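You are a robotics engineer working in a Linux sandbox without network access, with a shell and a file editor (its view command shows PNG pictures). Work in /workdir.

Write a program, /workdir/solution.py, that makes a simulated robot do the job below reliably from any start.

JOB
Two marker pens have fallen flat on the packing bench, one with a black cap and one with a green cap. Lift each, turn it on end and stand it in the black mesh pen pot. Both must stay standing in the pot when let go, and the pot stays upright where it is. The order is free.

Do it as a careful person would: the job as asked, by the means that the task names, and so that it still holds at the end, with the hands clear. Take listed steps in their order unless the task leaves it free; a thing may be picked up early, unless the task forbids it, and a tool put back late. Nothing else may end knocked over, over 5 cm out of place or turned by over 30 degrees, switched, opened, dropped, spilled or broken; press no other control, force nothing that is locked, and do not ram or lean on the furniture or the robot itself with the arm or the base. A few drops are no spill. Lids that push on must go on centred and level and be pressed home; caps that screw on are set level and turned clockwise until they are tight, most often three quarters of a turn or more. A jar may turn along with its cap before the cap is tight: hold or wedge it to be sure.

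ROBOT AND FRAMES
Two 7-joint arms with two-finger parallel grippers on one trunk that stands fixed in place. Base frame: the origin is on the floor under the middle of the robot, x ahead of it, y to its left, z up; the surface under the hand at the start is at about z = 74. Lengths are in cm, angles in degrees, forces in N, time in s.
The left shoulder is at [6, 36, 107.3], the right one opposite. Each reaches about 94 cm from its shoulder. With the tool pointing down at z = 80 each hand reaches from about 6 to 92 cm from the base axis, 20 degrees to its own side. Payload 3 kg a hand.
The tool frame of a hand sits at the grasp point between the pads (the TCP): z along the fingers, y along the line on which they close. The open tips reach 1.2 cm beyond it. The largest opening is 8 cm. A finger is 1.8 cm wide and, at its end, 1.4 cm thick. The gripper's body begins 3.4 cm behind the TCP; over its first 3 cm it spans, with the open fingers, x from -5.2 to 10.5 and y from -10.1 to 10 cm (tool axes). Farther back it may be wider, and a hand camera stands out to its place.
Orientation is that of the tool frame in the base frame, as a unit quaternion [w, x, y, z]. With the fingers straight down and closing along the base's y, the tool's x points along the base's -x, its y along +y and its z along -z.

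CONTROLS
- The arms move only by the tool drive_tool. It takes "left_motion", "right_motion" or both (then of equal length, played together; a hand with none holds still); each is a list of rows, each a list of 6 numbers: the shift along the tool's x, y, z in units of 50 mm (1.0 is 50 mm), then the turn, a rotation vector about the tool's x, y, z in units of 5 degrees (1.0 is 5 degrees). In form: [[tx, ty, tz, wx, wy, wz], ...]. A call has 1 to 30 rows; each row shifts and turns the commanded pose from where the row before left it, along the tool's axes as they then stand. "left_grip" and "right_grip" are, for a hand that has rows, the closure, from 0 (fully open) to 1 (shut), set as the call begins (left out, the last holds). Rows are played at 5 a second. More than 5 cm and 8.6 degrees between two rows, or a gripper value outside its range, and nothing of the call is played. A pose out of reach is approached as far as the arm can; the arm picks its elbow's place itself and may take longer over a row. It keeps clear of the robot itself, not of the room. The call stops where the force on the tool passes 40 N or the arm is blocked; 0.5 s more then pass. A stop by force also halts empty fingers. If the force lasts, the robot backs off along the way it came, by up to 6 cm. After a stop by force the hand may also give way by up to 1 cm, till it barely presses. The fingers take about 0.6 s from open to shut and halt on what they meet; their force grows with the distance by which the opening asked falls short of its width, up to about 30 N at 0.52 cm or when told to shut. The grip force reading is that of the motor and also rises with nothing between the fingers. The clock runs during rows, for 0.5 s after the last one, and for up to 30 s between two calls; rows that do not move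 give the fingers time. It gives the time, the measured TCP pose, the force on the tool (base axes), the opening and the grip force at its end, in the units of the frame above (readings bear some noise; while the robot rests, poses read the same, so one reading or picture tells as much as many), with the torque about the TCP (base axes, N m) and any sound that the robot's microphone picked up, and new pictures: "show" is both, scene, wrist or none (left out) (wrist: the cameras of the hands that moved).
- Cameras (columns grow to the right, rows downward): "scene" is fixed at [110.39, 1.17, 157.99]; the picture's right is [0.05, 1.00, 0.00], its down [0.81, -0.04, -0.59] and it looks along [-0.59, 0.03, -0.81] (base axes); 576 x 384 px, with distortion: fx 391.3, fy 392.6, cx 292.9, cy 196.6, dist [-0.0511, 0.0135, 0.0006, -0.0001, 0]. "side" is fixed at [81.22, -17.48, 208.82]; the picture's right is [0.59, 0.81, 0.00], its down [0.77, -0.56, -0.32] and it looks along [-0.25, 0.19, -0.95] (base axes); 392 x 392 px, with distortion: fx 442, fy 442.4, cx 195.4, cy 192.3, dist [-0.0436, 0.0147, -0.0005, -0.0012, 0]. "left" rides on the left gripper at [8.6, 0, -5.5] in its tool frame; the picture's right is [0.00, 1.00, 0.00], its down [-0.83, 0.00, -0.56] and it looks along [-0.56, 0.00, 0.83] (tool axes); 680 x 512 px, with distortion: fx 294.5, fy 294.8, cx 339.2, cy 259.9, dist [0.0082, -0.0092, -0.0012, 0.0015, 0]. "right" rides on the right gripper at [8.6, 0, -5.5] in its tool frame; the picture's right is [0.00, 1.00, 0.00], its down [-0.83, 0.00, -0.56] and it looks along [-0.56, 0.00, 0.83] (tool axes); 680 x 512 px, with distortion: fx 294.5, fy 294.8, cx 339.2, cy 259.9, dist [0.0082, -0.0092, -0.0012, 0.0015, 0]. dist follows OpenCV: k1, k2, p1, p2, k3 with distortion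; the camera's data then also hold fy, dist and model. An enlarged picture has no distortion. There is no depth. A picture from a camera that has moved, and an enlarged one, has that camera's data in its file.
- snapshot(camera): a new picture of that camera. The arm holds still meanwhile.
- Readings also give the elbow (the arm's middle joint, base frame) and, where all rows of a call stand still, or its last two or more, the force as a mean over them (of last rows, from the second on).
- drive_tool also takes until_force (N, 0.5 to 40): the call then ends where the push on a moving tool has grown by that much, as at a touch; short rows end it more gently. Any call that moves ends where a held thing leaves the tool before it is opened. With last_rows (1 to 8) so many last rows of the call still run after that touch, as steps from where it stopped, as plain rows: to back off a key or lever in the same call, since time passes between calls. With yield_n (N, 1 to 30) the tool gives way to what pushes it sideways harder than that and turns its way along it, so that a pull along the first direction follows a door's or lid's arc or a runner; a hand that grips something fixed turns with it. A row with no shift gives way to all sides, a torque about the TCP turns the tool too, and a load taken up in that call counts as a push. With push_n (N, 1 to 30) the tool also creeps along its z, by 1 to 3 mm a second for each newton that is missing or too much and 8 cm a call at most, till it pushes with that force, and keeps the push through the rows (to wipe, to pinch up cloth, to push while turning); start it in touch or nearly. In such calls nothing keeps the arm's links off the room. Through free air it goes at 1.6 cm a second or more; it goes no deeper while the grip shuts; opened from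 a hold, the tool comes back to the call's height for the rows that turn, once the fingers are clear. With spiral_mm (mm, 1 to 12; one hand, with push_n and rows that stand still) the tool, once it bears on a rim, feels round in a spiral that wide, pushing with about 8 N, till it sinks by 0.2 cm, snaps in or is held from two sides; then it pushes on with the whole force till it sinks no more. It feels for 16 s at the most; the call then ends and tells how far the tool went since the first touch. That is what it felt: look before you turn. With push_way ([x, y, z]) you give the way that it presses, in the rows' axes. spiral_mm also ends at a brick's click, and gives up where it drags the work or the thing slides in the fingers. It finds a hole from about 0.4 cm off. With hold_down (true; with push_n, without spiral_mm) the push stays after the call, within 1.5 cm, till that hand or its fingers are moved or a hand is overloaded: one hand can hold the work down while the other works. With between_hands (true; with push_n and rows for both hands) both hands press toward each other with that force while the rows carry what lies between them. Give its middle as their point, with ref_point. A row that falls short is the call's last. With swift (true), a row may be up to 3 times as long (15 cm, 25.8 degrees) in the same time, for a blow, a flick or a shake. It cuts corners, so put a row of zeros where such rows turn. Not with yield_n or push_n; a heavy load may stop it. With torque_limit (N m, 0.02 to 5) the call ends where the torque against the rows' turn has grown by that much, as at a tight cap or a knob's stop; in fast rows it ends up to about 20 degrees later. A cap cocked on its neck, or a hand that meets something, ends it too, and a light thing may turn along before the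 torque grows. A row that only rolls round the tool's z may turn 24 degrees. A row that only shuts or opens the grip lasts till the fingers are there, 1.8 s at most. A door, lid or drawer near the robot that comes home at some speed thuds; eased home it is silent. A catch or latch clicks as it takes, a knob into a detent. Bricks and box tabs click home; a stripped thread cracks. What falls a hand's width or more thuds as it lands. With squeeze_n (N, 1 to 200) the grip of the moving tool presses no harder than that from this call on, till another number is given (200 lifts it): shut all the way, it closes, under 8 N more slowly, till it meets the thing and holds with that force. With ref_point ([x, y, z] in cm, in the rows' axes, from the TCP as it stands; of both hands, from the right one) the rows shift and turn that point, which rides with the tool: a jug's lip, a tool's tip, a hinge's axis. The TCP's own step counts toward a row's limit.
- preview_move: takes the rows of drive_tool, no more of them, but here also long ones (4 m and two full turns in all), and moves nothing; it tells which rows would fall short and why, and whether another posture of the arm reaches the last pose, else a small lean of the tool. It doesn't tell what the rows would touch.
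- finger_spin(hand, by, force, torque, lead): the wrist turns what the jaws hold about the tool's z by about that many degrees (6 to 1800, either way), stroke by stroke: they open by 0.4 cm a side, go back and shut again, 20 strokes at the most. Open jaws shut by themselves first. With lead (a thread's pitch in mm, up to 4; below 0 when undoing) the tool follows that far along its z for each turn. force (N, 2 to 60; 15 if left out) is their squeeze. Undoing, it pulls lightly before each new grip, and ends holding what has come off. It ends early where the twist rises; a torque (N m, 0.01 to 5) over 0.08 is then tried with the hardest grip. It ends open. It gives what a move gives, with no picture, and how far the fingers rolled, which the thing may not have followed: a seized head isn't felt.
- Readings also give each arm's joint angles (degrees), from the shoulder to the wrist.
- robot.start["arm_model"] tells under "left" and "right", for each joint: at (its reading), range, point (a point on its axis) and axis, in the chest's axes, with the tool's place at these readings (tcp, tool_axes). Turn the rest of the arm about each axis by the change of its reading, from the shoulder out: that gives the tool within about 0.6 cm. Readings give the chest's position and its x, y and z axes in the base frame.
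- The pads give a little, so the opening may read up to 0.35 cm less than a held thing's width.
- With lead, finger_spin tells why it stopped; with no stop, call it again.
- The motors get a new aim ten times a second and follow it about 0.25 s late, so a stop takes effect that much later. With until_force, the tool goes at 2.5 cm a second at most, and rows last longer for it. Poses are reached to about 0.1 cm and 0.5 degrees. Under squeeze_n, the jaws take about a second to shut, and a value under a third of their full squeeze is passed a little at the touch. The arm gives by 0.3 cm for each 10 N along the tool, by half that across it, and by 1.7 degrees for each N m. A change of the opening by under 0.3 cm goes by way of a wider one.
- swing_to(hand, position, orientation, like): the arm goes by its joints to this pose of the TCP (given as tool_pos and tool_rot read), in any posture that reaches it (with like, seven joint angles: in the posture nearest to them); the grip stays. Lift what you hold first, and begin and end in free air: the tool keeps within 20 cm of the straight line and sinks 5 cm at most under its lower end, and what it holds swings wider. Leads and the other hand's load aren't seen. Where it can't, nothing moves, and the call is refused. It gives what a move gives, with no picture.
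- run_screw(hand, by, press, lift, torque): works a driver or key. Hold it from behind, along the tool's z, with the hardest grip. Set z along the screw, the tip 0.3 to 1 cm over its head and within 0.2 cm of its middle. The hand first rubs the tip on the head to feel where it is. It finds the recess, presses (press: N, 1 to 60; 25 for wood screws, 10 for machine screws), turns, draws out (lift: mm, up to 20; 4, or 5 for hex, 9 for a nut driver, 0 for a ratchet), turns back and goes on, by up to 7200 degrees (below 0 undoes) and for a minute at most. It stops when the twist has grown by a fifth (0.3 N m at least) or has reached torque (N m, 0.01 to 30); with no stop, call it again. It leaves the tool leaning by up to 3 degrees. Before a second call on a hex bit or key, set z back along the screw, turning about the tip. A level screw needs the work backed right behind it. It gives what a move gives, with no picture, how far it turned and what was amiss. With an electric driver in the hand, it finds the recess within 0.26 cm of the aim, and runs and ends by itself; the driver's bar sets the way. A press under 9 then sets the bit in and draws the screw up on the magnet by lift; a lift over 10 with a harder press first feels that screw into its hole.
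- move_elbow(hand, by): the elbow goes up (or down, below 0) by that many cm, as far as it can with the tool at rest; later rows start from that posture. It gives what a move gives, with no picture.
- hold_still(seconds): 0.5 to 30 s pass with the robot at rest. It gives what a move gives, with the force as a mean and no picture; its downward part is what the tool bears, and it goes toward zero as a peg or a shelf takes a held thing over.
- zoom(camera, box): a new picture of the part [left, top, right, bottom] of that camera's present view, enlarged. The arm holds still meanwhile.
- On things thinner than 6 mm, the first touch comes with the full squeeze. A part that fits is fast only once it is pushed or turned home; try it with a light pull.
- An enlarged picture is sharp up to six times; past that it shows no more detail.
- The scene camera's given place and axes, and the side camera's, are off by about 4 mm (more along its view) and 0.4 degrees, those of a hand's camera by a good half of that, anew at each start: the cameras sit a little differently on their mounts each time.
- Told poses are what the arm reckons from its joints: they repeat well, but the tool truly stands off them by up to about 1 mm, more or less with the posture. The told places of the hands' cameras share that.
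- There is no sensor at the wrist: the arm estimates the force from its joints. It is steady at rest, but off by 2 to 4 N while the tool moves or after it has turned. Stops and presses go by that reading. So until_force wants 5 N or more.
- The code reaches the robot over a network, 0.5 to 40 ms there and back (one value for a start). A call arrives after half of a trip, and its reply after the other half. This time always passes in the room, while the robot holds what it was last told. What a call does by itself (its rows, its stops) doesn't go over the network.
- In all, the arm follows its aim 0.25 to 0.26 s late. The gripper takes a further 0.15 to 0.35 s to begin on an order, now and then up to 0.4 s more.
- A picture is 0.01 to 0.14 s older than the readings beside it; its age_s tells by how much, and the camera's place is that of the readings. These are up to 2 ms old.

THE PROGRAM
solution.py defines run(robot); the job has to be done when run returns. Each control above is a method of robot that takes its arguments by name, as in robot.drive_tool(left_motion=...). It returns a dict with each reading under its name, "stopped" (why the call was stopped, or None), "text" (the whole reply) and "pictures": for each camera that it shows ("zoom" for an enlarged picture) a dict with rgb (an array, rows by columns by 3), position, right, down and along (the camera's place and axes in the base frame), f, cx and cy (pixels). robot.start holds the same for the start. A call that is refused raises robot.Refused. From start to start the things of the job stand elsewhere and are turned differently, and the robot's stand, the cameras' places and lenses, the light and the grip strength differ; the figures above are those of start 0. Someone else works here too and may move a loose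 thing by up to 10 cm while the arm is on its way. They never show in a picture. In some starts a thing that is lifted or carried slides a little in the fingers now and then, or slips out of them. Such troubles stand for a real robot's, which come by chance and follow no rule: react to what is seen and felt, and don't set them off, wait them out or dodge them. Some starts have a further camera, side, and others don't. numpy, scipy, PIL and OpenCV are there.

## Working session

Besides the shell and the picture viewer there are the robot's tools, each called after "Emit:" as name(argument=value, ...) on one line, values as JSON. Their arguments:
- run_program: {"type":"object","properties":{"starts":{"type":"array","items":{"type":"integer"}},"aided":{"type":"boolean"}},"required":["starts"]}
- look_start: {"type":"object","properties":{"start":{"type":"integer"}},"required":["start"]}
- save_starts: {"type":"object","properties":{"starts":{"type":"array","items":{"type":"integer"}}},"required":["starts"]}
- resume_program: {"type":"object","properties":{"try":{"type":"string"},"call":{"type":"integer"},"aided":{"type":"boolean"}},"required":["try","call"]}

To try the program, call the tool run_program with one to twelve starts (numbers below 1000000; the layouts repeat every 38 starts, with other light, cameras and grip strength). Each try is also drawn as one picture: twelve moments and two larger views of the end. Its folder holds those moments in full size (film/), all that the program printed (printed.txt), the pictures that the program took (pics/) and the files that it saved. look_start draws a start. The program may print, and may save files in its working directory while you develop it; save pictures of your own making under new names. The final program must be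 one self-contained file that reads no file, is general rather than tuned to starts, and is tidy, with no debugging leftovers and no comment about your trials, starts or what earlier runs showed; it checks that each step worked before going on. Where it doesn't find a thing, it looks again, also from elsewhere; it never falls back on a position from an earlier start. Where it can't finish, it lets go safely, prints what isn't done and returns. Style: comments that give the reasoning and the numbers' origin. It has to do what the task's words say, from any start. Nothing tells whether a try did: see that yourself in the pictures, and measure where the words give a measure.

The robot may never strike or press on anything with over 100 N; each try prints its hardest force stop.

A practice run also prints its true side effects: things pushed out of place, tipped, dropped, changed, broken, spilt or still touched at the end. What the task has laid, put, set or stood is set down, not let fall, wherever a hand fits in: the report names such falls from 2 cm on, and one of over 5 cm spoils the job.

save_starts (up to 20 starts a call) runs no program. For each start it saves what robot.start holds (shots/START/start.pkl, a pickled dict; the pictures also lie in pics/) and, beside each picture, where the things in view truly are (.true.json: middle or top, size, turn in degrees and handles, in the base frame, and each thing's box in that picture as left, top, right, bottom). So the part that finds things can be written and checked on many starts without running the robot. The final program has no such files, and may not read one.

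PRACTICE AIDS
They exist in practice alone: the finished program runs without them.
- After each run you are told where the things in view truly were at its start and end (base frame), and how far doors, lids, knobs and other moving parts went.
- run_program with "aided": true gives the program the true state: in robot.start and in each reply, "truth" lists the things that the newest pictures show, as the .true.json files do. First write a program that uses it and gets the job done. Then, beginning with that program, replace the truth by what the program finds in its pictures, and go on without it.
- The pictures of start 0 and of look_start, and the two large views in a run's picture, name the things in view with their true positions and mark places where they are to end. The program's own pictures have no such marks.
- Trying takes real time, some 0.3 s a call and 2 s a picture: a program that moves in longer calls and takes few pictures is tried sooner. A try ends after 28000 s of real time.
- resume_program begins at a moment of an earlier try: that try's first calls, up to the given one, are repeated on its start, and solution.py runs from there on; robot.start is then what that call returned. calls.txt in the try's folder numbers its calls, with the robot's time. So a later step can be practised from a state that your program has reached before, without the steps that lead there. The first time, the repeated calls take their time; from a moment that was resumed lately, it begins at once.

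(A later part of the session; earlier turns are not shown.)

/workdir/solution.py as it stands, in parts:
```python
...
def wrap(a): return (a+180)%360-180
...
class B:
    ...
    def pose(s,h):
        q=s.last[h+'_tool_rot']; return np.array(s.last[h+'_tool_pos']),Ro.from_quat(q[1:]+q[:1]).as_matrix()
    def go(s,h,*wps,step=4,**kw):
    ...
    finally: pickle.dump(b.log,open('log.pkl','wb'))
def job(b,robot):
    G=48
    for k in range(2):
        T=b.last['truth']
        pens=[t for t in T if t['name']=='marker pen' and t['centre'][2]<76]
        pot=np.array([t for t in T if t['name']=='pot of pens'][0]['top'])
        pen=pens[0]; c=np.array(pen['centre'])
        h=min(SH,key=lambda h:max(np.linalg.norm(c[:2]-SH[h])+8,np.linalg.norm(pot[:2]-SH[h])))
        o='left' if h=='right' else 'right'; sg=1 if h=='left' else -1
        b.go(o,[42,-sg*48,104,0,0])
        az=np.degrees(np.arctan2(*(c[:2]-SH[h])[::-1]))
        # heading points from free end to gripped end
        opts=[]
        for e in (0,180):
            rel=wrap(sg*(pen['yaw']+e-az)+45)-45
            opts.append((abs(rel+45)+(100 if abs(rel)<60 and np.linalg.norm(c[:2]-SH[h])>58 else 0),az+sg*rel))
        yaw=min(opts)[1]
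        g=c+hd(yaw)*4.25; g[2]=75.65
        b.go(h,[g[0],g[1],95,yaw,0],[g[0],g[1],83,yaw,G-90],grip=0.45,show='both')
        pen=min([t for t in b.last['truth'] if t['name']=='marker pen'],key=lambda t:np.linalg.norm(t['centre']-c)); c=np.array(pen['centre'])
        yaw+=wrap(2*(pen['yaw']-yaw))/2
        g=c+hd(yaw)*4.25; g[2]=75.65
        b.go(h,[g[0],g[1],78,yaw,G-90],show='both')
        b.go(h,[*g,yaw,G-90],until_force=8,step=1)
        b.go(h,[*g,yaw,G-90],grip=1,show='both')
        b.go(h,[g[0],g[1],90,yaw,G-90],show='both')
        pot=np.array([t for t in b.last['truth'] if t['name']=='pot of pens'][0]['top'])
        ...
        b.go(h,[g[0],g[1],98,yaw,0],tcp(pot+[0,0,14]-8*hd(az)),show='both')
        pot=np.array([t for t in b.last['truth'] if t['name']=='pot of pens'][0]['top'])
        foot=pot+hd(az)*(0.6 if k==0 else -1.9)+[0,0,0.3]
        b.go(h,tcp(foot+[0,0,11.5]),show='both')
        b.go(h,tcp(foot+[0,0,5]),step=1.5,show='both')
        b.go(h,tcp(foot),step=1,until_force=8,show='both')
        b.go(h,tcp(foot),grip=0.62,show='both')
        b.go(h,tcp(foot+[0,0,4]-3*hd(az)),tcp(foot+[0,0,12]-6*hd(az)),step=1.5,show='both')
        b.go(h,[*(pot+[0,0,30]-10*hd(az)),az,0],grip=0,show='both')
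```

View /workdir/runs/003_start15/film.png

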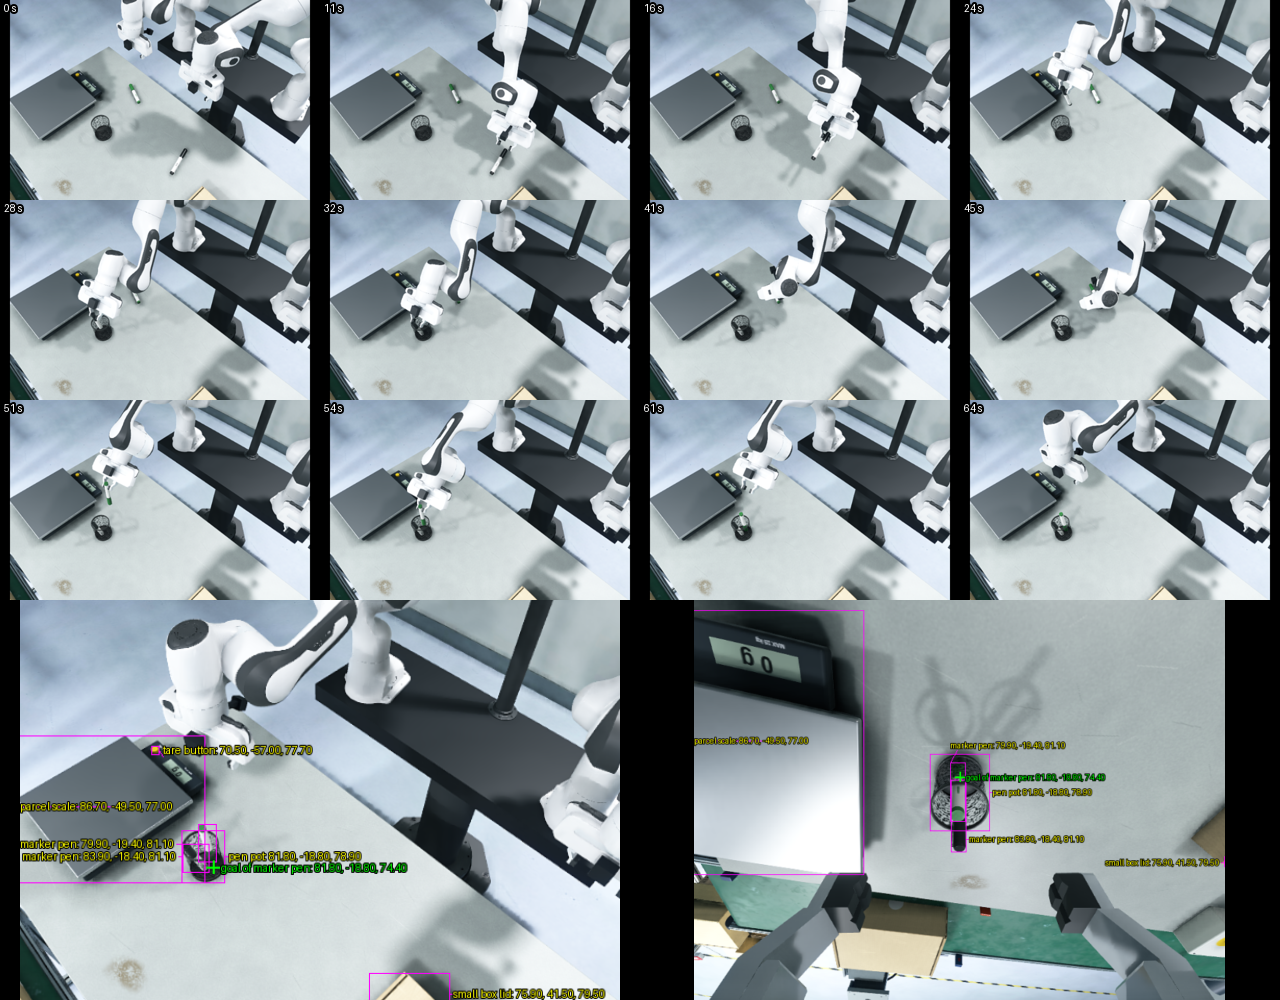

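```bash
cd /workdir; cat > dev/pm.py <<'E'
import sys,cv2,numpy as np,glob
run=sys.argv[1]; n=int(sys.argv[2]); w=int(sys.argv[3]); ims=[]
for i in sys.argv[4:]:
    f=sorted(glob.glob(f'runs/{run}/pics/{i}*.png'))[0]
    im=cv2.imread(f); im=cv2.resize(im,(w,w*3//4),interpolation=cv2.INTER_AREA)
    cv2.putText(im,f.split('/')[-1][:-4],(5,18),0,0.6,(0,0,255),2); ims.append(im)
while len(ims)%n: ims.append(ims[0]*0)
cv2.imwrite('dev/m1.png',np.vstack([np.hstack(ims[k:k+n]) for k in range(0,len(ims),n)]))
E
python3 dev/pm.py 003_start15 4 440 003 004 007 008 009 011 013 014 017 022 023 027
```

```text
(no output)
```

View /workdir/dev/m1.png

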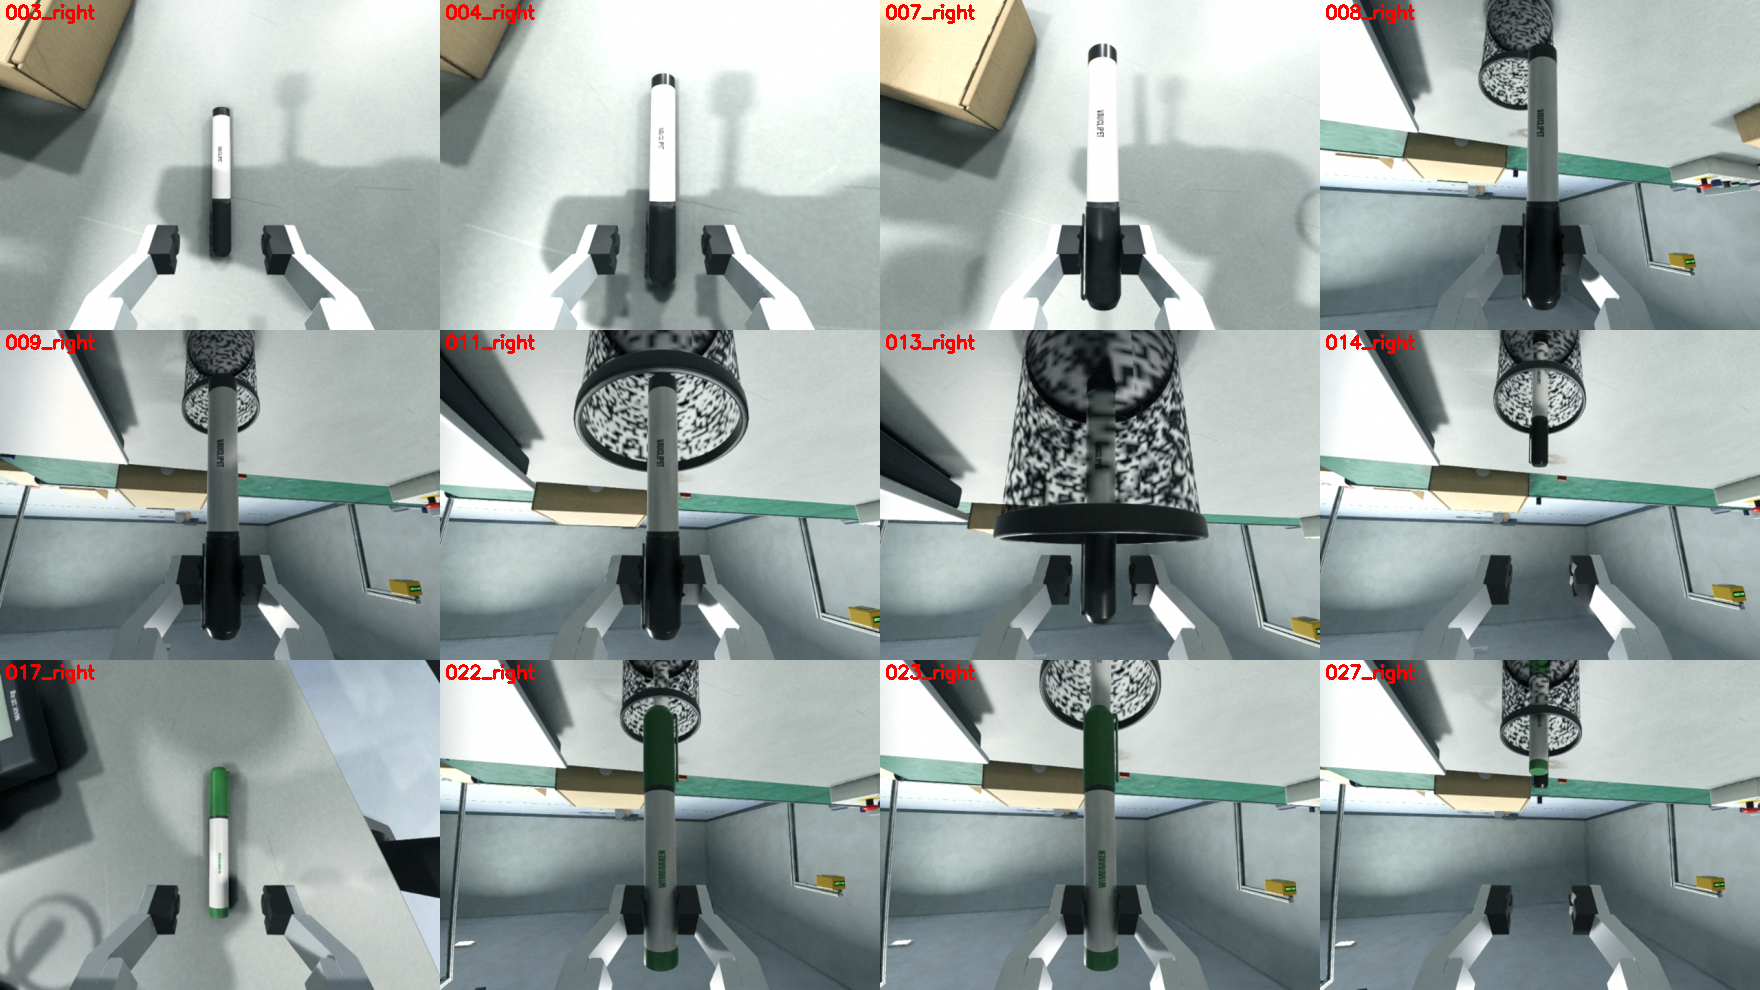

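```bash
cd /workdir; python3 - <<'E'
s=open('solution.py').read()
s=s.replace("show='both'","show='wrist'").replace("SH={","import builtins\n_f=open('log.txt','w')\ndef print(*a): builtins.print(*a,file=_f,flush=True)\nSH={",1)
s=s.replace("grip=0,show='wrist'","grip=0,show='both'")
open('solution.py','w').write(s)
E
cp solution.py dev/aided1.py
```

```text
(no output)
```

Emit:
run_program(starts=[50,53,88,91,126,129,164,167,202,205], aided=true)

```text
start 50: the program crashed; ended at 14 s after 8 calls; force stops 0; side effects: none; picture: runs/004_start50/film.png
truly, at the start (base frame, cm): marker pen middle [66.9, 16.1, 74.9], turned -160.0 degrees; pot of pens top [84.8, -2.6, 74.4], turned 70.0 degrees; marker pen middle [49.2, -14.2, 74.9], turned -110.0 degrees; tare button middle [65.5, -52.0, 77.7], slid to -0.0 (shut 0.0, open 0.3); small box lid middle [70.9, 46.1, 79.5], turned to -0.0 degrees (shut 0.0, open 125.0); parcel scale middle [81.7, -44.5, 77.0], turned -90.0 degrees; small box middle [73.1, 46.0, 77.5], turned -92.0 degrees; pen pot middle [84.8, -2.6, 78.9], turned 70.0 degrees
truly, at the end (base frame, cm): marker pen middle [62.6, 14.6, 74.9], turned -172.0 degrees; pot of pens top [84.8, -2.6, 74.4], turned 70.0 degrees; marker pen middle [49.2, -14.2, 74.9], turned -110.0 degrees; pen pot middle [84.8, -2.6, 78.9], turned 70.0 degrees; small box lid middle [70.9, 46.1, 79.5], turned to -0.0 degrees (shut 0.0, open 125.0); tare button middle [65.5, -52.0, 77.7], slid to -0.0 (shut 0.0, open 0.3); small box middle [73.1, 46.0, 77.5], turned -92.0 degrees
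truly, parts that move: tare button slides from 0 (shut) to 3 (open) mm: -0 at the start, -0 to -0 on the way, -0 at the end; small box lid turns from 0 (shut) to 125 (open) degrees: -0 at the start, -0 to -0 on the way, -0 at the end
Traceback (most recent call last):
  File "solution.py", line 36, in run
    try: job(b,robot)
         ~~~^^^^^^^^^
  File "solution.py", line 73, in job
    b.go(h,tcp(foot+[0,0,11.5]),show='wrist')
    ~~~~^^^^^^^^^^^^^^^^^^^^^^^^^^^^^^^^^^^^^
  File "solution.py", line 29, in go
    a=s.last=s.r.drive_tool(**{h+'_motion':rows[i:i+30]},**kw)
             ~~~~~~~~~~~~~~^^^^^^^^^^^^^^^^^^^^^^^^^^^^^^^^^^^
Refused: row 1 steps farther than a row can; nothing moved

start 53: the program crashed; ended at 22 s after 10 calls; force stops 0; side effects: none; picture: runs/004_start53/film.png
truly, at the start (base frame, cm): marker pen middle [66.9, 16.5, 74.9], turned -165.0 degrees; pot of pens top [81.8, -18.8, 74.4], turned -137.0 degrees; marker pen middle [55.2, -26.7, 74.9], turned -111.0 degrees; tare button middle [70.5, -57.0, 77.7], slid to -0.0 (shut 0.0, open 0.3); pen pot middle [81.8, -18.8, 78.9], turned -137.0 degrees; small box lid middle [75.9, 41.5, 79.5], turned to -0.0 degrees (shut 0.0, open 125.0); small box middle [78.1, 41.4, 77.5], turned -92.0 degrees; parcel scale middle [86.7, -49.5, 77.0], turned -90.0 degrees
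truly, at the end (base frame, cm): marker pen middle [68.6, -3.2, 74.8], turned 82.0 degrees; pot of pens top [81.8, -18.8, 74.4], turned -137.0 degrees; marker pen middle [55.2, -26.7, 74.9], turned -111.0 degrees; pen pot middle [81.8, -18.8, 78.9], turned -137.0 degrees; small box lid middle [75.9, 41.5, 79.5], turned to -0.0 degrees (shut 0.0, open 125.0); parcel scale middle [86.7, -49.5, 77.0], turned -90.0 degrees; relay box middle [74.0, 59.9, 76.0], turned -82.0 degrees
truly, parts that move: tare button slides from 0 (shut) to 3 (open) mm: -0 at the start, -0 to -0 on the way, -0 at the end; small box lid turns from 0 (shut) to 125 (open) degrees: -0 at the start, -0 to -0 on the way, -0 at the end
Traceback (most recent call last):
  File "solution.py", line 36, in run
    try: job(b,robot)
         ~~~^^^^^^^^^
  File "solution.py", line 73, in job
    b.go(h,tcp(foot+[0,0,11.5]),show='wrist')
    ~~~~^^^^^^^^^^^^^^^^^^^^^^^^^^^^^^^^^^^^^
  File "solution.py", line 29, in go
    a=s.last=s.r.drive_tool(**{h+'_motion':rows[i:i+30]},**kw)
             ~~~~~~~~~~~~~~^^^^^^^^^^^^^^^^^^^^^^^^^^^^^^^^^^^
Refused: row 1 steps farther than a row can; nothing moved

start 88: the program ran to its end; ended at 67 s after 28 calls; force stops 0; side effects: none; picture: runs/004_start88/film.png
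truly, at the start (base frame, cm): marker pen middle [66.9, 16.1, 74.9], turned -160.0 degrees; pot of pens top [84.8, -2.6, 74.4], turned 70.0 degrees; marker pen middle [49.2, -14.2, 74.9], turned -110.0 degrees; tare button middle [65.5, -52.0, 77.7], slid to -0.0 (shut 0.0, open 0.3); small box lid middle [70.9, 46.1, 79.5], turned to -0.0 degrees (shut 0.0, open 125.0); parcel scale middle [81.7, -44.5, 77.0], turned -90.0 degrees; small box middle [73.1, 46.0, 77.5], turned -92.0 degrees
truly, at the end (base frame, cm): marker pen middle [83.3, -3.7, 81.1], turned -171.0 degrees; pot of pens top [84.8, -2.6, 74.4], turned 70.0 degrees; marker pen middle [49.2, -14.2, 74.9], turned -110.0 degrees; pen pot middle [84.8, -2.6, 78.9], turned 70.0 degrees; small box lid middle [70.9, 46.1, 79.5], turned to -0.0 degrees (shut 0.0, open 125.0); small box middle [73.1, 46.0, 77.5], turned -92.0 degrees; relay box middle [69.0, 64.5, 76.0], turned -82.0 degrees
truly, parts that move: tare button slides from 0 (shut) to 3 (open) mm: -0 at the start, -0 to -0 on the way, -0 at the end; small box lid turns from 0 (shut) to 125 (open) degrees: -0 at the start, -0 to -0 on the way, -0 at the end

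start 91: the program crashed; ended at 21 s after 10 calls; force stops 0; side effects: none; picture: runs/004_start91/film.png
truly, at the start (base frame, cm): marker pen middle [66.9, 16.5, 74.9], turned -165.0 degrees; pot of pens top [81.8, -18.8, 74.4], turned -137.0 degrees; marker pen middle [55.2, -26.7, 74.9], turned -111.0 degrees; tare button middle [70.5, -57.0, 77.7], slid to -0.0 (shut 0.0, open 0.3); pen pot middle [81.8, -18.8, 78.9], turned -137.0 degrees; small box lid middle [75.9, 41.5, 79.5], turned to -0.0 degrees (shut 0.0, open 125.0); small box middle [78.1, 41.4, 77.5], turned -92.0 degrees; parcel scale middle [86.7, -49.5, 77.0], turned -90.0 degrees
truly, at the end (base frame, cm): marker pen middle [57.1, 11.8, 74.9], turned 176.0 degrees; pot of pens top [81.8, -18.8, 74.4], turned -137.0 degrees; marker pen middle [55.2, -26.7, 74.9], turned -111.0 degrees; pen pot middle [81.8, -18.8, 78.9], turned -137.0 degrees; small box lid middle [75.9, 41.5, 79.5], turned to -0.0 degrees (shut 0.0, open 125.0); small box middle [78.1, 41.4, 77.5], turned -92.0 degrees; relay box middle [74.0, 59.9, 76.0], turned -82.0 degrees
truly, parts that move: tare button slides from 0 (shut) to 3 (open) mm: -0 at the start, -0 to -0 on the way, -0 at the end; small box lid turns from 0 (shut) to 125 (open) degrees: -0 at the start, -0 to -0 on the way, -0 at the end
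Traceback (most recent call last):
  File "solution.py", line 36, in run
    try: job(b,robot)
         ~~~^^^^^^^^^
  File "solution.py", line 73, in job
    b.go(h,tcp(foot+[0,0,11.5]),show='wrist')
    ~~~~^^^^^^^^^^^^^^^^^^^^^^^^^^^^^^^^^^^^^
  File "solution.py", line 29, in go
    a=s.last=s.r.drive_tool(**{h+'_motion':rows[i:i+30]},**kw)
             ~~~~~~~~~~~~~~^^^^^^^^^^^^^^^^^^^^^^^^^^^^^^^^^^^
Refused: row 1 steps farther than a row can; nothing moved

start 126: the program ran to its end; ended at 70 s after 28 calls; force stops 0; side effects: none; picture: runs/004_start126/film.png
truly, at the start (base frame, cm): marker pen middle [66.9, 16.1, 74.9], turned -160.0 degrees; pot of pens top [84.8, -2.6, 74.4], turned 70.0 degrees; marker pen middle [49.2, -14.2, 74.9], turned -110.0 degrees; small box lid middle [70.9, 46.1, 79.5], turned to -0.0 degrees (shut 0.0, open 125.0); small box middle [73.1, 46.0, 77.5], turned -92.0 degrees; pen pot middle [84.8, -2.6, 78.9], turned 70.0 degrees
truly, at the end (base frame, cm): marker pen middle [82.8, -3.1, 81.1], turned -97.0 degrees; pot of pens top [84.8, -2.6, 74.4], turned 70.0 degrees; marker pen middle [49.2, -14.2, 74.9], turned -110.0 degrees; pen pot middle [84.8, -2.6, 78.9], turned 70.0 degrees; small box lid middle [70.9, 46.1, 79.5], turned to -0.0 degrees (shut 0.0, open 125.0); small box middle [73.1, 46.0, 77.5], turned -92.0 degrees
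truly, parts that move: small box lid turns from 0 (shut) to 125 (open) degrees: -0 at the start, -0 to -0 on the way, -0 at the end; tare button slides from 0 (shut) to 3 (open) mm: -0 at the start, -0 to -0 on the way, -0 at the end

start 129: the program ran to its end; ended at 58 s after 28 calls; force stops 0; side effects: none; picture: runs/004_start129/film.png
truly, at the start (base frame, cm): marker pen middle [66.9, 16.5, 74.9], turned -165.0 degrees; pot of pens top [81.8, -18.8, 74.4], turned -137.0 degrees; marker pen middle [55.2, -26.7, 74.9], turned -111.0 degrees; tare button middle [70.5, -57.0, 77.7], slid to -0.0 (shut 0.0, open 0.3); small box lid middle [75.9, 41.5, 79.5], turned to -0.0 degrees (shut 0.0, open 125.0); pen pot middle [81.8, -18.8, 78.9], turned -137.0 degrees; small box middle [78.0, 41.4, 77.5], turned -92.0 degrees
truly, at the end (base frame, cm): marker pen middle [84.5, -18.3, 81.1], turned 14.0 degrees; pot of pens top [82.5, -18.6, 74.4], turned -137.0 degrees; marker pen middle [46.2, -29.9, 74.9], turned -125.0 degrees; pen pot middle [82.5, -18.6, 78.9], turned -137.0 degrees; small box lid middle [75.9, 41.5, 79.5], turned to -0.0 degrees (shut 0.0, open 125.0); parcel scale middle [86.8, -49.5, 77.0], turned -90.0 degrees; relay box middle [74.0, 59.9, 76.0], turned -82.0 degrees
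truly, parts that move: tare button slides from 0 (shut) to 3 (open) mm: -0 at the start, -0 to -0 on the way, -0 at the end; small box lid turns from 0 (shut) to 125 (open) degrees: -0 at the start, -0 to -0 on the way, -0 at the end

start 164: the program ran to its end; ended at 59 s after 26 calls; force stops 0; side effects: none; picture: runs/004_start164/film.png
truly, at the start (base frame, cm): marker pen middle [66.9, 16.1, 74.9], turned -160.0 degrees; pot of pens top [84.8, -2.6, 74.4], turned 70.0 degrees; marker pen middle [49.2, -14.2, 74.9], turned -110.0 degrees; small box lid middle [70.9, 46.1, 79.5], turned to -0.0 degrees (shut 0.0, open 125.0); small box middle [73.1, 46.0, 77.5], turned -92.0 degrees; tare button middle [65.5, -52.0, 77.7], slid to -0.0 (shut 0.0, open 0.3); pen pot middle [84.8, -2.6, 78.9], turned 70.0 degrees; parcel scale middle [81.7, -44.5, 77.0], turned -90.0 degrees
truly, at the end (base frame, cm): marker pen middle [86.6, -3.7, 81.2], turned -27.0 degrees; pot of pens top [84.8, -2.6, 74.4], turned 70.0 degrees; marker pen middle [82.9, -3.4, 81.1], turned 20.0 degrees; pen pot middle [84.8, -2.6, 78.9], turned 70.0 degrees; small box lid middle [70.9, 46.1, 79.5], turned to -0.0 degrees (shut 0.0, open 125.0); small box middle [73.1, 46.0, 77.5], turned -92.0 degrees; relay box middle [69.0, 64.5, 76.0], turned -82.0 degrees
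truly, parts that move: small box lid turns from 0 (shut) to 125 (open) degrees: -0 at the start, -0 to -0 on the way, -0 at the end; tare button slides from 0 (shut) to 3 (open) mm: -0 at the start, -0 to -0 on the way, -0 at the end

start 167: the program ran to its end; ended at 58 s after 28 calls; force stops 0; side effects: none; picture: runs/004_start167/film.png
truly, at the start (base frame, cm): marker pen middle [66.9, 16.5, 74.9], turned -165.0 degrees; pot of pens top [81.8, -18.8, 74.4], turned -137.0 degrees; marker pen middle [55.2, -26.7, 74.9], turned -111.0 degrees; tare button middle [70.5, -57.0, 77.7], slid to -0.0 (shut 0.0, open 0.3); pen pot middle [81.8, -18.8, 78.9], turned -137.0 degrees; parcel scale middle [86.7, -49.5, 77.0], turned -90.0 degrees
truly, at the end (base frame, cm): marker pen middle [83.9, -18.4, 81.1], turned 4.0 degrees; pot of pens top [81.8, -18.8, 74.4], turned -137.0 degrees; marker pen middle [79.7, -19.2, 81.1], turned 8.0 degrees; pen pot middle [81.8, -18.8, 78.9], turned -137.0 degrees; small box lid middle [75.9, 41.5, 79.5], turned to -0.0 degrees (shut 0.0, open 125.0); parcel scale middle [86.7, -49.5, 77.0], turned -90.0 degrees; relay box middle [74.0, 59.9, 76.0], turned -82.0 degrees; tare button middle [70.5, -57.0, 77.7], slid to -0.0 (shut 0.0, open 0.3)
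truly, parts that move: tare button slides from 0 (shut) to 3 (open) mm: -0 at the start, -0 to -0 on the way, -0 at the end; small box lid turns from 0 (shut) to 125 (open) degrees: -0 at the start, -0 to -0 on the way, -0 at the end

start 202: the program crashed; ended at 14 s after 8 calls; force stops 0; side effects: none; picture: runs/004_start202/film.png
truly, at the start (base frame, cm): marker pen middle [66.9, 16.1, 74.9], turned -160.0 degrees; pot of pens top [84.8, -2.6, 74.4], turned 70.0 degrees; marker pen middle [49.2, -14.2, 74.9], turned -110.0 degrees; small box lid middle [70.9, 46.1, 79.5], turned to -0.0 degrees (shut 0.0, open 125.0); tare button middle [65.5, -52.0, 77.7], slid to -0.0 (shut 0.0, open 0.3); small box middle [73.1, 46.0, 77.5], turned -92.0 degrees; parcel scale middle [81.7, -44.5, 77.0], turned -90.0 degrees
truly, at the end (base frame, cm): marker pen middle [65.5, 15.3, 74.9], turned -157.0 degrees; pot of pens top [84.8, -2.6, 74.4], turned 70.0 degrees; marker pen middle [49.2, -14.2, 74.9], turned -110.0 degrees; pen pot middle [84.8, -2.6, 78.9], turned 70.0 degrees; small box lid middle [70.9, 46.1, 79.5], turned to -0.0 degrees (shut 0.0, open 125.0); small box middle [73.1, 46.0, 77.5], turned -92.0 degrees; tare button middle [65.5, -52.0, 77.7], slid to -0.0 (shut 0.0, open 0.3)
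truly, parts that move: small box lid turns from 0 (shut) to 125 (open) degrees: -0 at the start, -0 to -0 on the way, -0 at the end; tare button slides from 0 (shut) to 3 (open) mm: -0 at the start, -0 to -0 on the way, -0 at the end
Traceback (most recent call last):
  File "solution.py", line 36, in run
    try: job(b,robot)
         ~~~^^^^^^^^^
  File "solution.py", line 73, in job
    b.go(h,tcp(foot+[0,0,11.5]),show='wrist')
    ~~~~^^^^^^^^^^^^^^^^^^^^^^^^^^^^^^^^^^^^^
  File "solution.py", line 29, in go
    a=s.last=s.r.drive_tool(**{h+'_motion':rows[i:i+30]},**kw)
             ~~~~~~~~~~~~~~^^^^^^^^^^^^^^^^^^^^^^^^^^^^^^^^^^^
Refused: row 1 steps farther than a row can; nothing moved

start 205: the program crashed; ended at 21 s after 10 calls; force stops 0; side effects: none; picture: runs/004_start205/film.png
truly, at the start (base frame, cm): marker pen middle [66.9, 16.5, 74.9], turned -165.0 degrees; pot of pens top [81.8, -18.8, 74.4], turned -137.0 degrees; marker pen middle [55.2, -26.7, 74.9], turned -111.0 degrees; small box lid middle [75.9, 41.5, 79.5], turned to -0.0 degrees (shut 0.0, open 125.0); pen pot middle [81.8, -18.8, 78.9], turned -137.0 degrees
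truly, at the end (base frame, cm): marker pen middle [61.1, 8.5, 74.9], turned 148.0 degrees; pot of pens top [81.8, -18.8, 74.4], turned -137.0 degrees; marker pen middle [55.2, -26.7, 74.9], turned -111.0 degrees; pen pot middle [81.8, -18.8, 78.9], turned -137.0 degrees; small box lid middle [75.9, 41.5, 79.5], turned to -0.0 degrees (shut 0.0, open 125.0); relay box middle [74.0, 59.9, 76.0], turned -82.0 degrees
truly, parts that move: small box lid turns from 0 (shut) to 125 (open) degrees: -0 at the start, -0 to -0 on the way, -0 at the end
Traceback (most recent call last):
  File "solution.py", line 36, in run
    try: job(b,robot)
         ~~~^^^^^^^^^
  File "solution.py", line 73, in job
    b.go(h,tcp(foot+[0,0,11.5]),show='wrist')
    ~~~~^^^^^^^^^^^^^^^^^^^^^^^^^^^^^^^^^^^^^
  File "solution.py", line 29, in go
    a=s.last=s.r.drive_tool(**{h+'_motion':rows[i:i+30]},**kw)
             ~~~~~~~~~~~~~~^^^^^^^^^^^^^^^^^^^^^^^^^^^^^^^^^^^
Refused: row 1 steps farther than a row can; nothing moved
```

```bash
cd /workdir; cat > dev/slip.py <<'E'
import pickle,sys,numpy as np
from scipy.spatial.transform import Rotation as Ro
np.set_printoptions(precision=1,suppress=True)
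for r in sys.argv[1:]:
    print('==',r); prev=None; pp=None
    for h,rows,a in pickle.load(open(f'runs/{r}/log.pkl','rb')):
        q=a[h+'_tool_rot'];R=Ro.from_quat(q[1:]+q[:1]).as_matrix();p=np.array(a[h+'_tool_pos'])
        pens=[t for t in a['truth'] if t['name']=='marker pen']
        t=min(pens,key=lambda t:np.linalg.norm(t['centre']-p)); c=R.T@(t['centre']-p)
        held=1<a[h+'_finger_gap']<2.5
        allp=np.array([t.get('centre',t.get('top')) for t in a['truth'] if t['name'] in('marker pen','pot of pens')])
        if a['stopped'] or (held and (prev is None or np.linalg.norm(c-prev)>0.25)):
            print(a['time_s'],p,'in tool',c,'z',t['centre'][2],t['yaw'],t['tilt'],'gap',a[h+'_finger_gap'],a[h+'_gripper_force'],(a['stopped'] or '')[:110],[ (k,v) for k,v in a.items() if 'sound' in k or 'hear' in k])
        elif not held and prev is None and pp is not None and np.abs(allp-pp).max()>1: print(a['time_s'],p,'MOVED',(allp-pp).tolist())
        prev=c if held else None; pp=allp
E
python3 dev/slip.py 004_start{50,53,88,91,126,129,167,202,205} | sed 's/0000000000[0-9]*//g; s/9999999999[0-9]*//g'
```

```text
== 004_start50
12.0 [63.  14.6 75.6] in tool [2.7 0.1 3.3] z 74.9 -160.0 0 gap 1.92 39.0  []
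14.3 [62.8 14.6 90.9] in tool [-9.9 -0.1 12.6] z 74.9 -172.0 18 gap 0.0 30.1 stopped in row 2 (left hand): the held thing left the tool; the commanded pose is now the measured one []
== 004_start53
14.0 [62.8 15.5 75.7] in tool [ 2.7 -0.1  3.4] z 74.9 -164.0 2 gap 1.93 23.3  []
21.5 [ 72.8 -14.5  99.2] in tool [ 9.6 11.  23. ] z 74.8 82.0 145 gap 0.0 18.1 stopped in row 29 (right hand): the held thing left the tool; the commanded pose is now the measured one [('heard', 'thud')]
== 004_start88
8.9 [62.8 14.7 78. ] MOVED [[1.3, -8.4, -0.1], [0.0, 0.0, 0.0], [0.0, 0.0, 0.0]]
46.3 [64.2  6.2 75.7] in tool [2.7 0.  3.6] z 74.8 -159.0 160 gap 1.79 33.9  []
== 004_start91
15.1 [62.8 15.4 75.6] in tool [ 2.8 -0.   3.4] z 74.9 -165.0 1 gap 1.95 22.3  []
19.8 [65.9  6.6 98.2] in tool [-6.2 -0.4 24.7] z 74.9 176.0 18 gap 0.0 12.7 stopped in row 14 (right hand): the held thing left the tool; the commanded pose is now the measured one [('heard', 'thud')]
== 004_start126
9.2 [62.9 14.7 78. ] MOVED [[-5.7, 3.6, 0.0], [0.0, 0.0, 0.0], [0.0, 0.0, 0.0]]
10.7 [62.9 14.6 75.7] MOVED [[-2.5, 0.5, 0.0], [0.0, 0.0, 0.0], [0.0, 0.0, 0.0]]
47.2 [55.1 17.9 75.7] in tool [2.7 0.1 3.4] z 75.0 -146.0 124 gap 1.71 36.8  []
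== 004_start129
14.1 [62.8 15.3 75.6] in tool [2.7 0.  3.4] z 74.9 -165.0 1 gap 1.94 19.7  []
27.6 [ 83.1 -18.5  86.9] in tool [ 3.  -0.1  5.1] z 81.1 14.0 76 gap 0.0 15.1 stopped in row 6 (right hand): the held thing left the tool; the commanded pose is now the measured one []
38.1 [ 56.7 -22.6  78. ] MOVED [[0.0, 0.0, 0.0], [0.0, 0.0, 0.0], [-6.9, -2.0, -0.1]]
39.5 [ 56.7 -22.9  75.6] MOVED [[0.0, 0.0, 0.0], [0.0, 0.0, 0.0], [-2.0, -1.1, 0.1]]
== 004_start167
14.2 [62.9 15.4 75.6] in tool [ 2.7 -0.   3.4] z 74.9 -166.0 1 gap 1.94 31.2  []
41.3 [ 56.7 -22.7  75.6] in tool [2.7 0.1 3.3] z 74.9 -110.0 1 gap 1.59 30.8  []
== 004_start202
11.8 [62.9 14.6 75.7] in tool [2.8 0.  3.4] z 75.0 -160.0 1 gap 1.93 40.2  []
13.9 [62.8 14.8 90. ] in tool [-8.2  0.4 13. ] z 74.9 -157.0 0 gap 0.0 31.3 stopped in row 1 (left hand): the held thing left the tool; the commanded pose is now the measured one []
== 004_start205
14.4 [62.8 15.4 75.6] in tool [2.7 0.  3.4] z 74.9 -164.0 0 gap 1.93 40.2  []
19.9 [68.1 -0.2 98.7] in tool [-3.5  2.5 25.9] z 74.9 148.0 18 gap 0.0 30.0 stopped in row 19 (right hand): the held thing left the tool; the commanded pose is now the measured one [('heard', 'thud')]
```

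```bash
cd /workdir; python3 - <<'E'
s=open('dev/aided1.py').read()
s=s[:s.index('def job')]+'''
def job(b,robot):
    h='left'
    b.go('right',[42,-48,104,0,0])
    for k in range(3):
        pen=[t for t in b.last['truth'] if t['name']=='marker pen'][0]; c=np.array(pen['centre'])
        yaw=wrap(2*(pen['yaw']+40))/2-40
        b.go(h,[c[0],c[1],85,yaw,0],grip=0.45)
        b.go(h,[c[0],c[1],75.35,yaw,0],step=2)
        b.go(h,[c[0],c[1],75.35,yaw,0],grip=1,show='wrist')
        for j in range(9):
            a=b.go(h,[c[0],c[1],80,yaw,0],[c[0]-3,c[1]+4,81,yaw,0],[c[0],c[1],80,yaw,0],step=1,show='wrist')
            if a['stopped']: break
        else: break
        b.cur[h][:3]=b.pose(h)[0]
'''
open('solution.py','w').write(s)
E
```

```text
(no output)
```

Emit:
run_program(starts=[50,53,91,129,202], aided=true)

```text
start 50: the program ran to its end; ended at 42 s after 19 calls; force stops 0; side effects: none; picture: runs/005_start50/film.png
truly, at the start (base frame, cm): marker pen middle [66.9, 16.1, 74.9], turned -160.0 degrees; pot of pens top [84.8, -2.6, 74.4], turned 70.0 degrees; marker pen middle [49.2, -14.2, 74.9], turned -110.0 degrees; tare button middle [65.5, -52.0, 77.7], slid to -0.0 (shut 0.0, open 0.3); small box lid middle [70.9, 46.1, 79.5], turned to -0.0 degrees (shut 0.0, open 125.0); parcel scale middle [81.7, -44.5, 77.0], turned -90.0 degrees; small box middle [73.1, 46.0, 77.5], turned -92.0 degrees; pen pot middle [84.8, -2.6, 78.9], turned 70.0 degrees
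truly, at the end (base frame, cm): marker pen middle [64.5, 20.9, 74.9], turned -160.0 degrees; pot of pens top [84.8, -2.6, 74.4], turned 70.0 degrees; marker pen middle [49.2, -14.2, 74.9], turned -110.0 degrees; small box lid middle [70.9, 46.1, 79.5], turned to -0.0 degrees (shut 0.0, open 125.0); pen pot middle [84.8, -2.6, 78.9], turned 70.0 degrees; small box middle [73.1, 46.0, 77.5], turned -92.0 degrees; tare button middle [65.5, -52.0, 77.7], slid to -0.0 (shut 0.0, open 0.3)
truly, parts that move: tare button slides from 0 (shut) to 3 (open) mm: -0 at the start, -0 to -0 on the way, -0 at the end; small box lid turns from 0 (shut) to 125 (open) degrees: -0 at the start, -0 to -0 on the way, -0 at the end

start 53: the program ran to its end; ended at 74 s after 29 calls; force stops 0; side effects: none; picture: runs/005_start53/film.png
truly, at the start (base frame, cm): marker pen middle [66.9, 16.5, 74.9], turned -165.0 degrees; pot of pens top [81.8, -18.8, 74.4], turned -137.0 degrees; marker pen middle [55.2, -26.7, 74.9], turned -111.0 degrees; tare button middle [70.5, -57.0, 77.7], slid to -0.0 (shut 0.0, open 0.3); pen pot middle [81.8, -18.8, 78.9], turned -137.0 degrees; small box lid middle [75.9, 41.5, 79.5], turned to -0.0 degrees (shut 0.0, open 125.0); small box middle [78.1, 41.4, 77.5], turned -92.0 degrees; parcel scale middle [86.7, -49.5, 77.0], turned -90.0 degrees
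truly, at the end (base frame, cm): marker pen middle [64.6, 17.8, 74.9], turned -164.0 degrees; pot of pens top [81.8, -18.8, 74.4], turned -137.0 degrees; marker pen middle [55.2, -26.7, 74.9], turned -111.0 degrees; small box lid middle [75.9, 41.5, 79.5], turned to -0.0 degrees (shut 0.0, open 125.0); small box middle [78.1, 41.4, 77.5], turned -92.0 degrees; pen pot middle [81.8, -18.8, 78.9], turned -137.0 degrees; tare button middle [70.5, -57.0, 77.7], slid to -0.0 (shut 0.0, open 0.3)
truly, parts that move: tare button slides from 0 (shut) to 3 (open) mm: -0 at the start, -0 to -0 on the way, -0 at the end; small box lid turns from 0 (shut) to 125 (open) degrees: -0 at the start, -0 to -0 on the way, -0 at the end

start 91: the program ran to its end; ended at 44 s after 20 calls; force stops 0; side effects: none; picture: runs/005_start91/film.png
truly, at the start (base frame, cm): marker pen middle [66.9, 16.5, 74.9], turned -165.0 degrees; pot of pens top [81.8, -18.8, 74.4], turned -137.0 degrees; marker pen middle [55.2, -26.7, 74.9], turned -111.0 degrees; tare button middle [70.5, -57.0, 77.7], slid to -0.0 (shut 0.0, open 0.3); pen pot middle [81.8, -18.8, 78.9], turned -137.0 degrees; small box lid middle [75.9, 41.5, 79.5], turned to -0.0 degrees (shut 0.0, open 125.0); small box middle [78.1, 41.4, 77.5], turned -92.0 degrees; parcel scale middle [86.7, -49.5, 77.0], turned -90.0 degrees
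truly, at the end (base frame, cm): marker pen middle [63.4, 23.7, 74.8], turned -166.0 degrees; pot of pens top [81.8, -18.8, 74.4], turned -137.0 degrees; marker pen middle [55.2, -26.7, 74.9], turned -111.0 degrees; small box lid middle [75.9, 41.5, 79.5], turned to -0.0 degrees (shut 0.0, open 125.0); small box middle [78.1, 41.4, 77.5], turned -92.0 degrees; tare button middle [70.5, -57.0, 77.7], slid to -0.0 (shut 0.0, open 0.3); pen pot middle [81.8, -18.8, 78.9], turned -137.0 degrees
truly, parts that move: tare button slides from 0 (shut) to 3 (open) mm: -0 at the start, -0 to -0 on the way, -0 at the end; small box lid turns from 0 (shut) to 125 (open) degrees: -0 at the start, -0 to -0 on the way, -0 at the end

start 129: the program ran to its end; ended at 50 s after 21 calls; force stops 2, the hardest at 40 N; side effects: none; picture: runs/005_start129/film.png
truly, at the start (base frame, cm): marker pen middle [66.9, 16.5, 74.9], turned -165.0 degrees; pot of pens top [81.8, -18.8, 74.4], turned -137.0 degrees; marker pen middle [55.2, -26.7, 74.9], turned -111.0 degrees; tare button middle [70.5, -57.0, 77.7], slid to -0.0 (shut 0.0, open 0.3); small box lid middle [75.9, 41.5, 79.5], turned to -0.0 degrees (shut 0.0, open 125.0); pen pot middle [81.8, -18.8, 78.9], turned -137.0 degrees; small box middle [78.0, 41.4, 77.5], turned -92.0 degrees
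truly, at the end (base frame, cm): marker pen middle [64.0, 21.5, 74.9], turned -165.0 degrees; pot of pens top [81.8, -18.8, 74.4], turned -137.0 degrees; marker pen middle [55.2, -26.7, 74.9], turned -111.0 degrees; small box lid middle [75.9, 41.5, 79.5], turned to -0.0 degrees (shut 0.0, open 125.0); small box middle [78.0, 41.4, 77.5], turned -92.0 degrees; tare button middle [70.5, -57.0, 77.7], slid to -0.0 (shut 0.0, open 0.3); relay box middle [74.0, 59.9, 76.0], turned -82.0 degrees; pen pot middle [81.8, -18.8, 78.9], turned -137.0 degrees
truly, parts that move: tare button slides from 0 (shut) to 3 (open) mm: -0 at the start, -0 to -0 on the way, -0 at the end; small box lid turns from 0 (shut) to 125 (open) degrees: -0 at the start, -0 to -0 on the way, -0 at the end

start 202: the program ran to its end; ended at 82 s after 31 calls; force stops 0; side effects: marker is still touched; picture: runs/005_start202/film.png
truly, at the start (base frame, cm): marker pen middle [66.9, 16.1, 74.9], turned -160.0 degrees; pot of pens top [84.8, -2.6, 74.4], turned 70.0 degrees; marker pen middle [49.2, -14.2, 74.9], turned -110.0 degrees; small box lid middle [70.9, 46.1, 79.5], turned to -0.0 degrees (shut 0.0, open 125.0); tare button middle [65.5, -52.0, 77.7], slid to -0.0 (shut 0.0, open 0.3); small box middle [73.1, 46.0, 77.5], turned -92.0 degrees; parcel scale middle [81.7, -44.5, 77.0], turned -90.0 degrees
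truly, at the end (base frame, cm): marker pen middle [61.8, 23.8, 79.7], turned -160.0 degrees; pot of pens top [84.8, -2.6, 74.4], turned 70.0 degrees; marker pen middle [49.2, -14.2, 74.9], turned -110.0 degrees; small box lid middle [70.9, 46.1, 79.5], turned to -0.0 degrees (shut 0.0, open 125.0); small box middle [73.1, 46.0, 77.5], turned -92.0 degrees; pen pot middle [84.8, -2.6, 78.9], turned 70.0 degrees; tare button middle [65.5, -52.0, 77.7], slid to -0.0 (shut 0.0, open 0.3)
truly, parts that move: small box lid turns from 0 (shut) to 125 (open) degrees: -0 at the start, -0 to -0 on the way, -0 at the end; tare button slides from 0 (shut) to 3 (open) mm: -0 at the start, -0 to -0 on the way, -0 at the end
```

```bash
cd /workdir; python3 dev/slip.py 005_start{50,53,91,129,202} | sed 's/0000000000[0-9]*//g; s/9999999999[0-9]*//g' | cut -c1-150
```

```text
== 005_start50
6.8 [66.9 16.2 75.3] in tool [0.1 0.2 0.5] z 74.9 -160.0 2 gap 1.56 38.9  []
12.9 [64.1 19.8 80.9] in tool [-1.4 -3.3  6. ] z 74.9 -160.0 0 gap 0.0 30.1 stopped in row 8 (left hand): the held thing left the tool; the commanded 
17.2 [66.5 17.2 75.4] in tool [-0.   0.1  0.5] z 74.9 -160.0 2 gap 1.56 39.4  []
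25.1 [66.5 17.2 80. ] in tool [0.4 1.4 5.2] z 74.9 -160.0 0 gap 0.0 30.5 stopped in row 2 (left hand): the held thing left the tool; the commanded pos
28.8 [65.7 18.3 75.3] in tool [-0.1  0.1  0.4] z 74.9 -160.0 2 gap 1.56 38.9  []
42.5 [65.7 18.5 80. ] in tool [0.3 2.7 5.1] z 74.9 -160.0 0 gap 0.0 30.1 stopped in row 13 (left hand): the held thing left the tool; the commanded po
== 005_start53
5.7 [66.9 16.5 75.3] in tool [0.1 0.1 0.4] z 74.9 -165.0 0 gap 1.58 23.8  []
31.6 [66.9 16.5 80. ] in tool [-0.1  0.1  3.4] z 76.6 -165.0 0 gap 1.66 0.1  []
32.7 [66.5 17.1 80.2] in tool [-0.3 -0.6  5.3] z 74.9 -165.0 0 gap 0.0 17.4 stopped in row 4 (left hand): the held thing left the tool; the commanded 
37.1 [66.9 16.6 75.3] in tool [-0.   0.1  0.4] z 74.9 -165.0 1 gap 1.58 23.0  []
66.5 [66.9 16.6 79.9] in tool [ 0.4 -1.7  5.1] z 74.8 -163.0 145 gap 0.0 16.4 stopped in row 13 (left hand): the held thing left the tool; the command
70.1 [67.  14.9 75.3] in tool [-0.1 -0.1  0.5] z 74.8 -163.0 149 gap 1.56 23.5  []
73.9 [66.1 16.  80.3] in tool [0.9 2.2 5.4] z 74.9 -164.0 18 gap 0.0 18.2 stopped in row 17 (left hand): the held thing left the tool; the commanded p
== 005_start91
6.0 [66.8 16.5 75.3] in tool [-0.1  0.2  0.3] z 75.0 -165.0 0 gap 1.57 21.9  []
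18.6 [64.2 20.2 81. ] in tool [-1.  -2.2  6.1] z 74.9 -165.0 0 gap 0.0 12.4 stopped in row 9 (left hand): the held thing left the tool; the commanded 
22.3 [65.7 18.3 75.4] in tool [-0.1  0.2  0.5] z 74.9 -165.0 1 gap 1.6 21.8  []
28.8 [63.6 21.  80.7] in tool [-0.6 -0.4  5.8] z 74.9 -168.0 18 gap 0.0 17.3 stopped in row 11 (left hand): the held thing left the tool; the commande
33.2 [64.4 20.8 75.3] in tool [0.1 0.1 0.3] z 75.0 -168.0 22 gap 1.59 21.2  []
44.2 [64.3 20.8 80. ] in tool [0.3 3.  5.2] z 74.8 -166.0 54 gap 0.0 17.1 stopped in row 1 (left hand): the held thing left the tool; the commanded po
== 005_start129
6.7 [66.9 16.5 75.3] in tool [0.  0.1 0.4] z 74.9 -165.0 2 gap 1.58 19.7  []
10.1 [65.2 19.  80.6] in tool [0.4 0.8 5.7] z 74.9 -165.0 0 gap 0.0 15.6 stopped in row 15 (left hand): the held thing left the tool; the commanded po
14.4 [64.6 19.7 75.3] in tool [-0.   0.1  0.4] z 74.9 -165.0 1 gap 1.58 19.6  []
17.4 [61.8 23.4 81. ] in tool [-1.6 -2.5  6. ] z 74.9 -165.0 0 gap 0.0 15.4 stopped in row 13 (left hand): the held thing left the tool; the commanded
20.6 [63.9 21.4 75.3] in tool [0.  0.  0.4] z 74.9 -165.0 0 gap 4.36 0.0 stopped in row 5 (left hand): the force on the tool passed its limit at 40 N 
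21.5 [63.9 21.4 75.3] in tool [-0.1  0.1  0.4] z 74.9 -165.0 0 gap 4.07 0.2 stopped in row 1 (left hand): the force on the tool passed its limit at 40
== 005_start202
6.5 [66.9 16.1 75.3] in tool [0.  0.2 0.4] z 74.9 -160.0 2 gap 1.57 40.2  []
32.1 [65.6 17.8 80.4] in tool [0.6 2.6 5.5] z 74.9 -161.0 18 gap 0.0 30.9 stopped in row 12 (left hand): the held thing left the tool; the commanded p
35.9 [64.2 20.1 75.2] in tool [-0.1  0.2  0.3] z 75.0 -161.0 23 gap 1.54 39.7  []
49.2 [63.4 21.2 80.2] in tool [0.6 2.8 5.3] z 74.9 -160.0 18 gap 0.0 31.1 stopped in row 13 (left hand): the held thing left the tool; the commanded p
53.5 [61.9 23.6 75.3] in tool [0.  0.2 0.3] z 75.0 -160.0 27 gap 1.54 40.5  []
```

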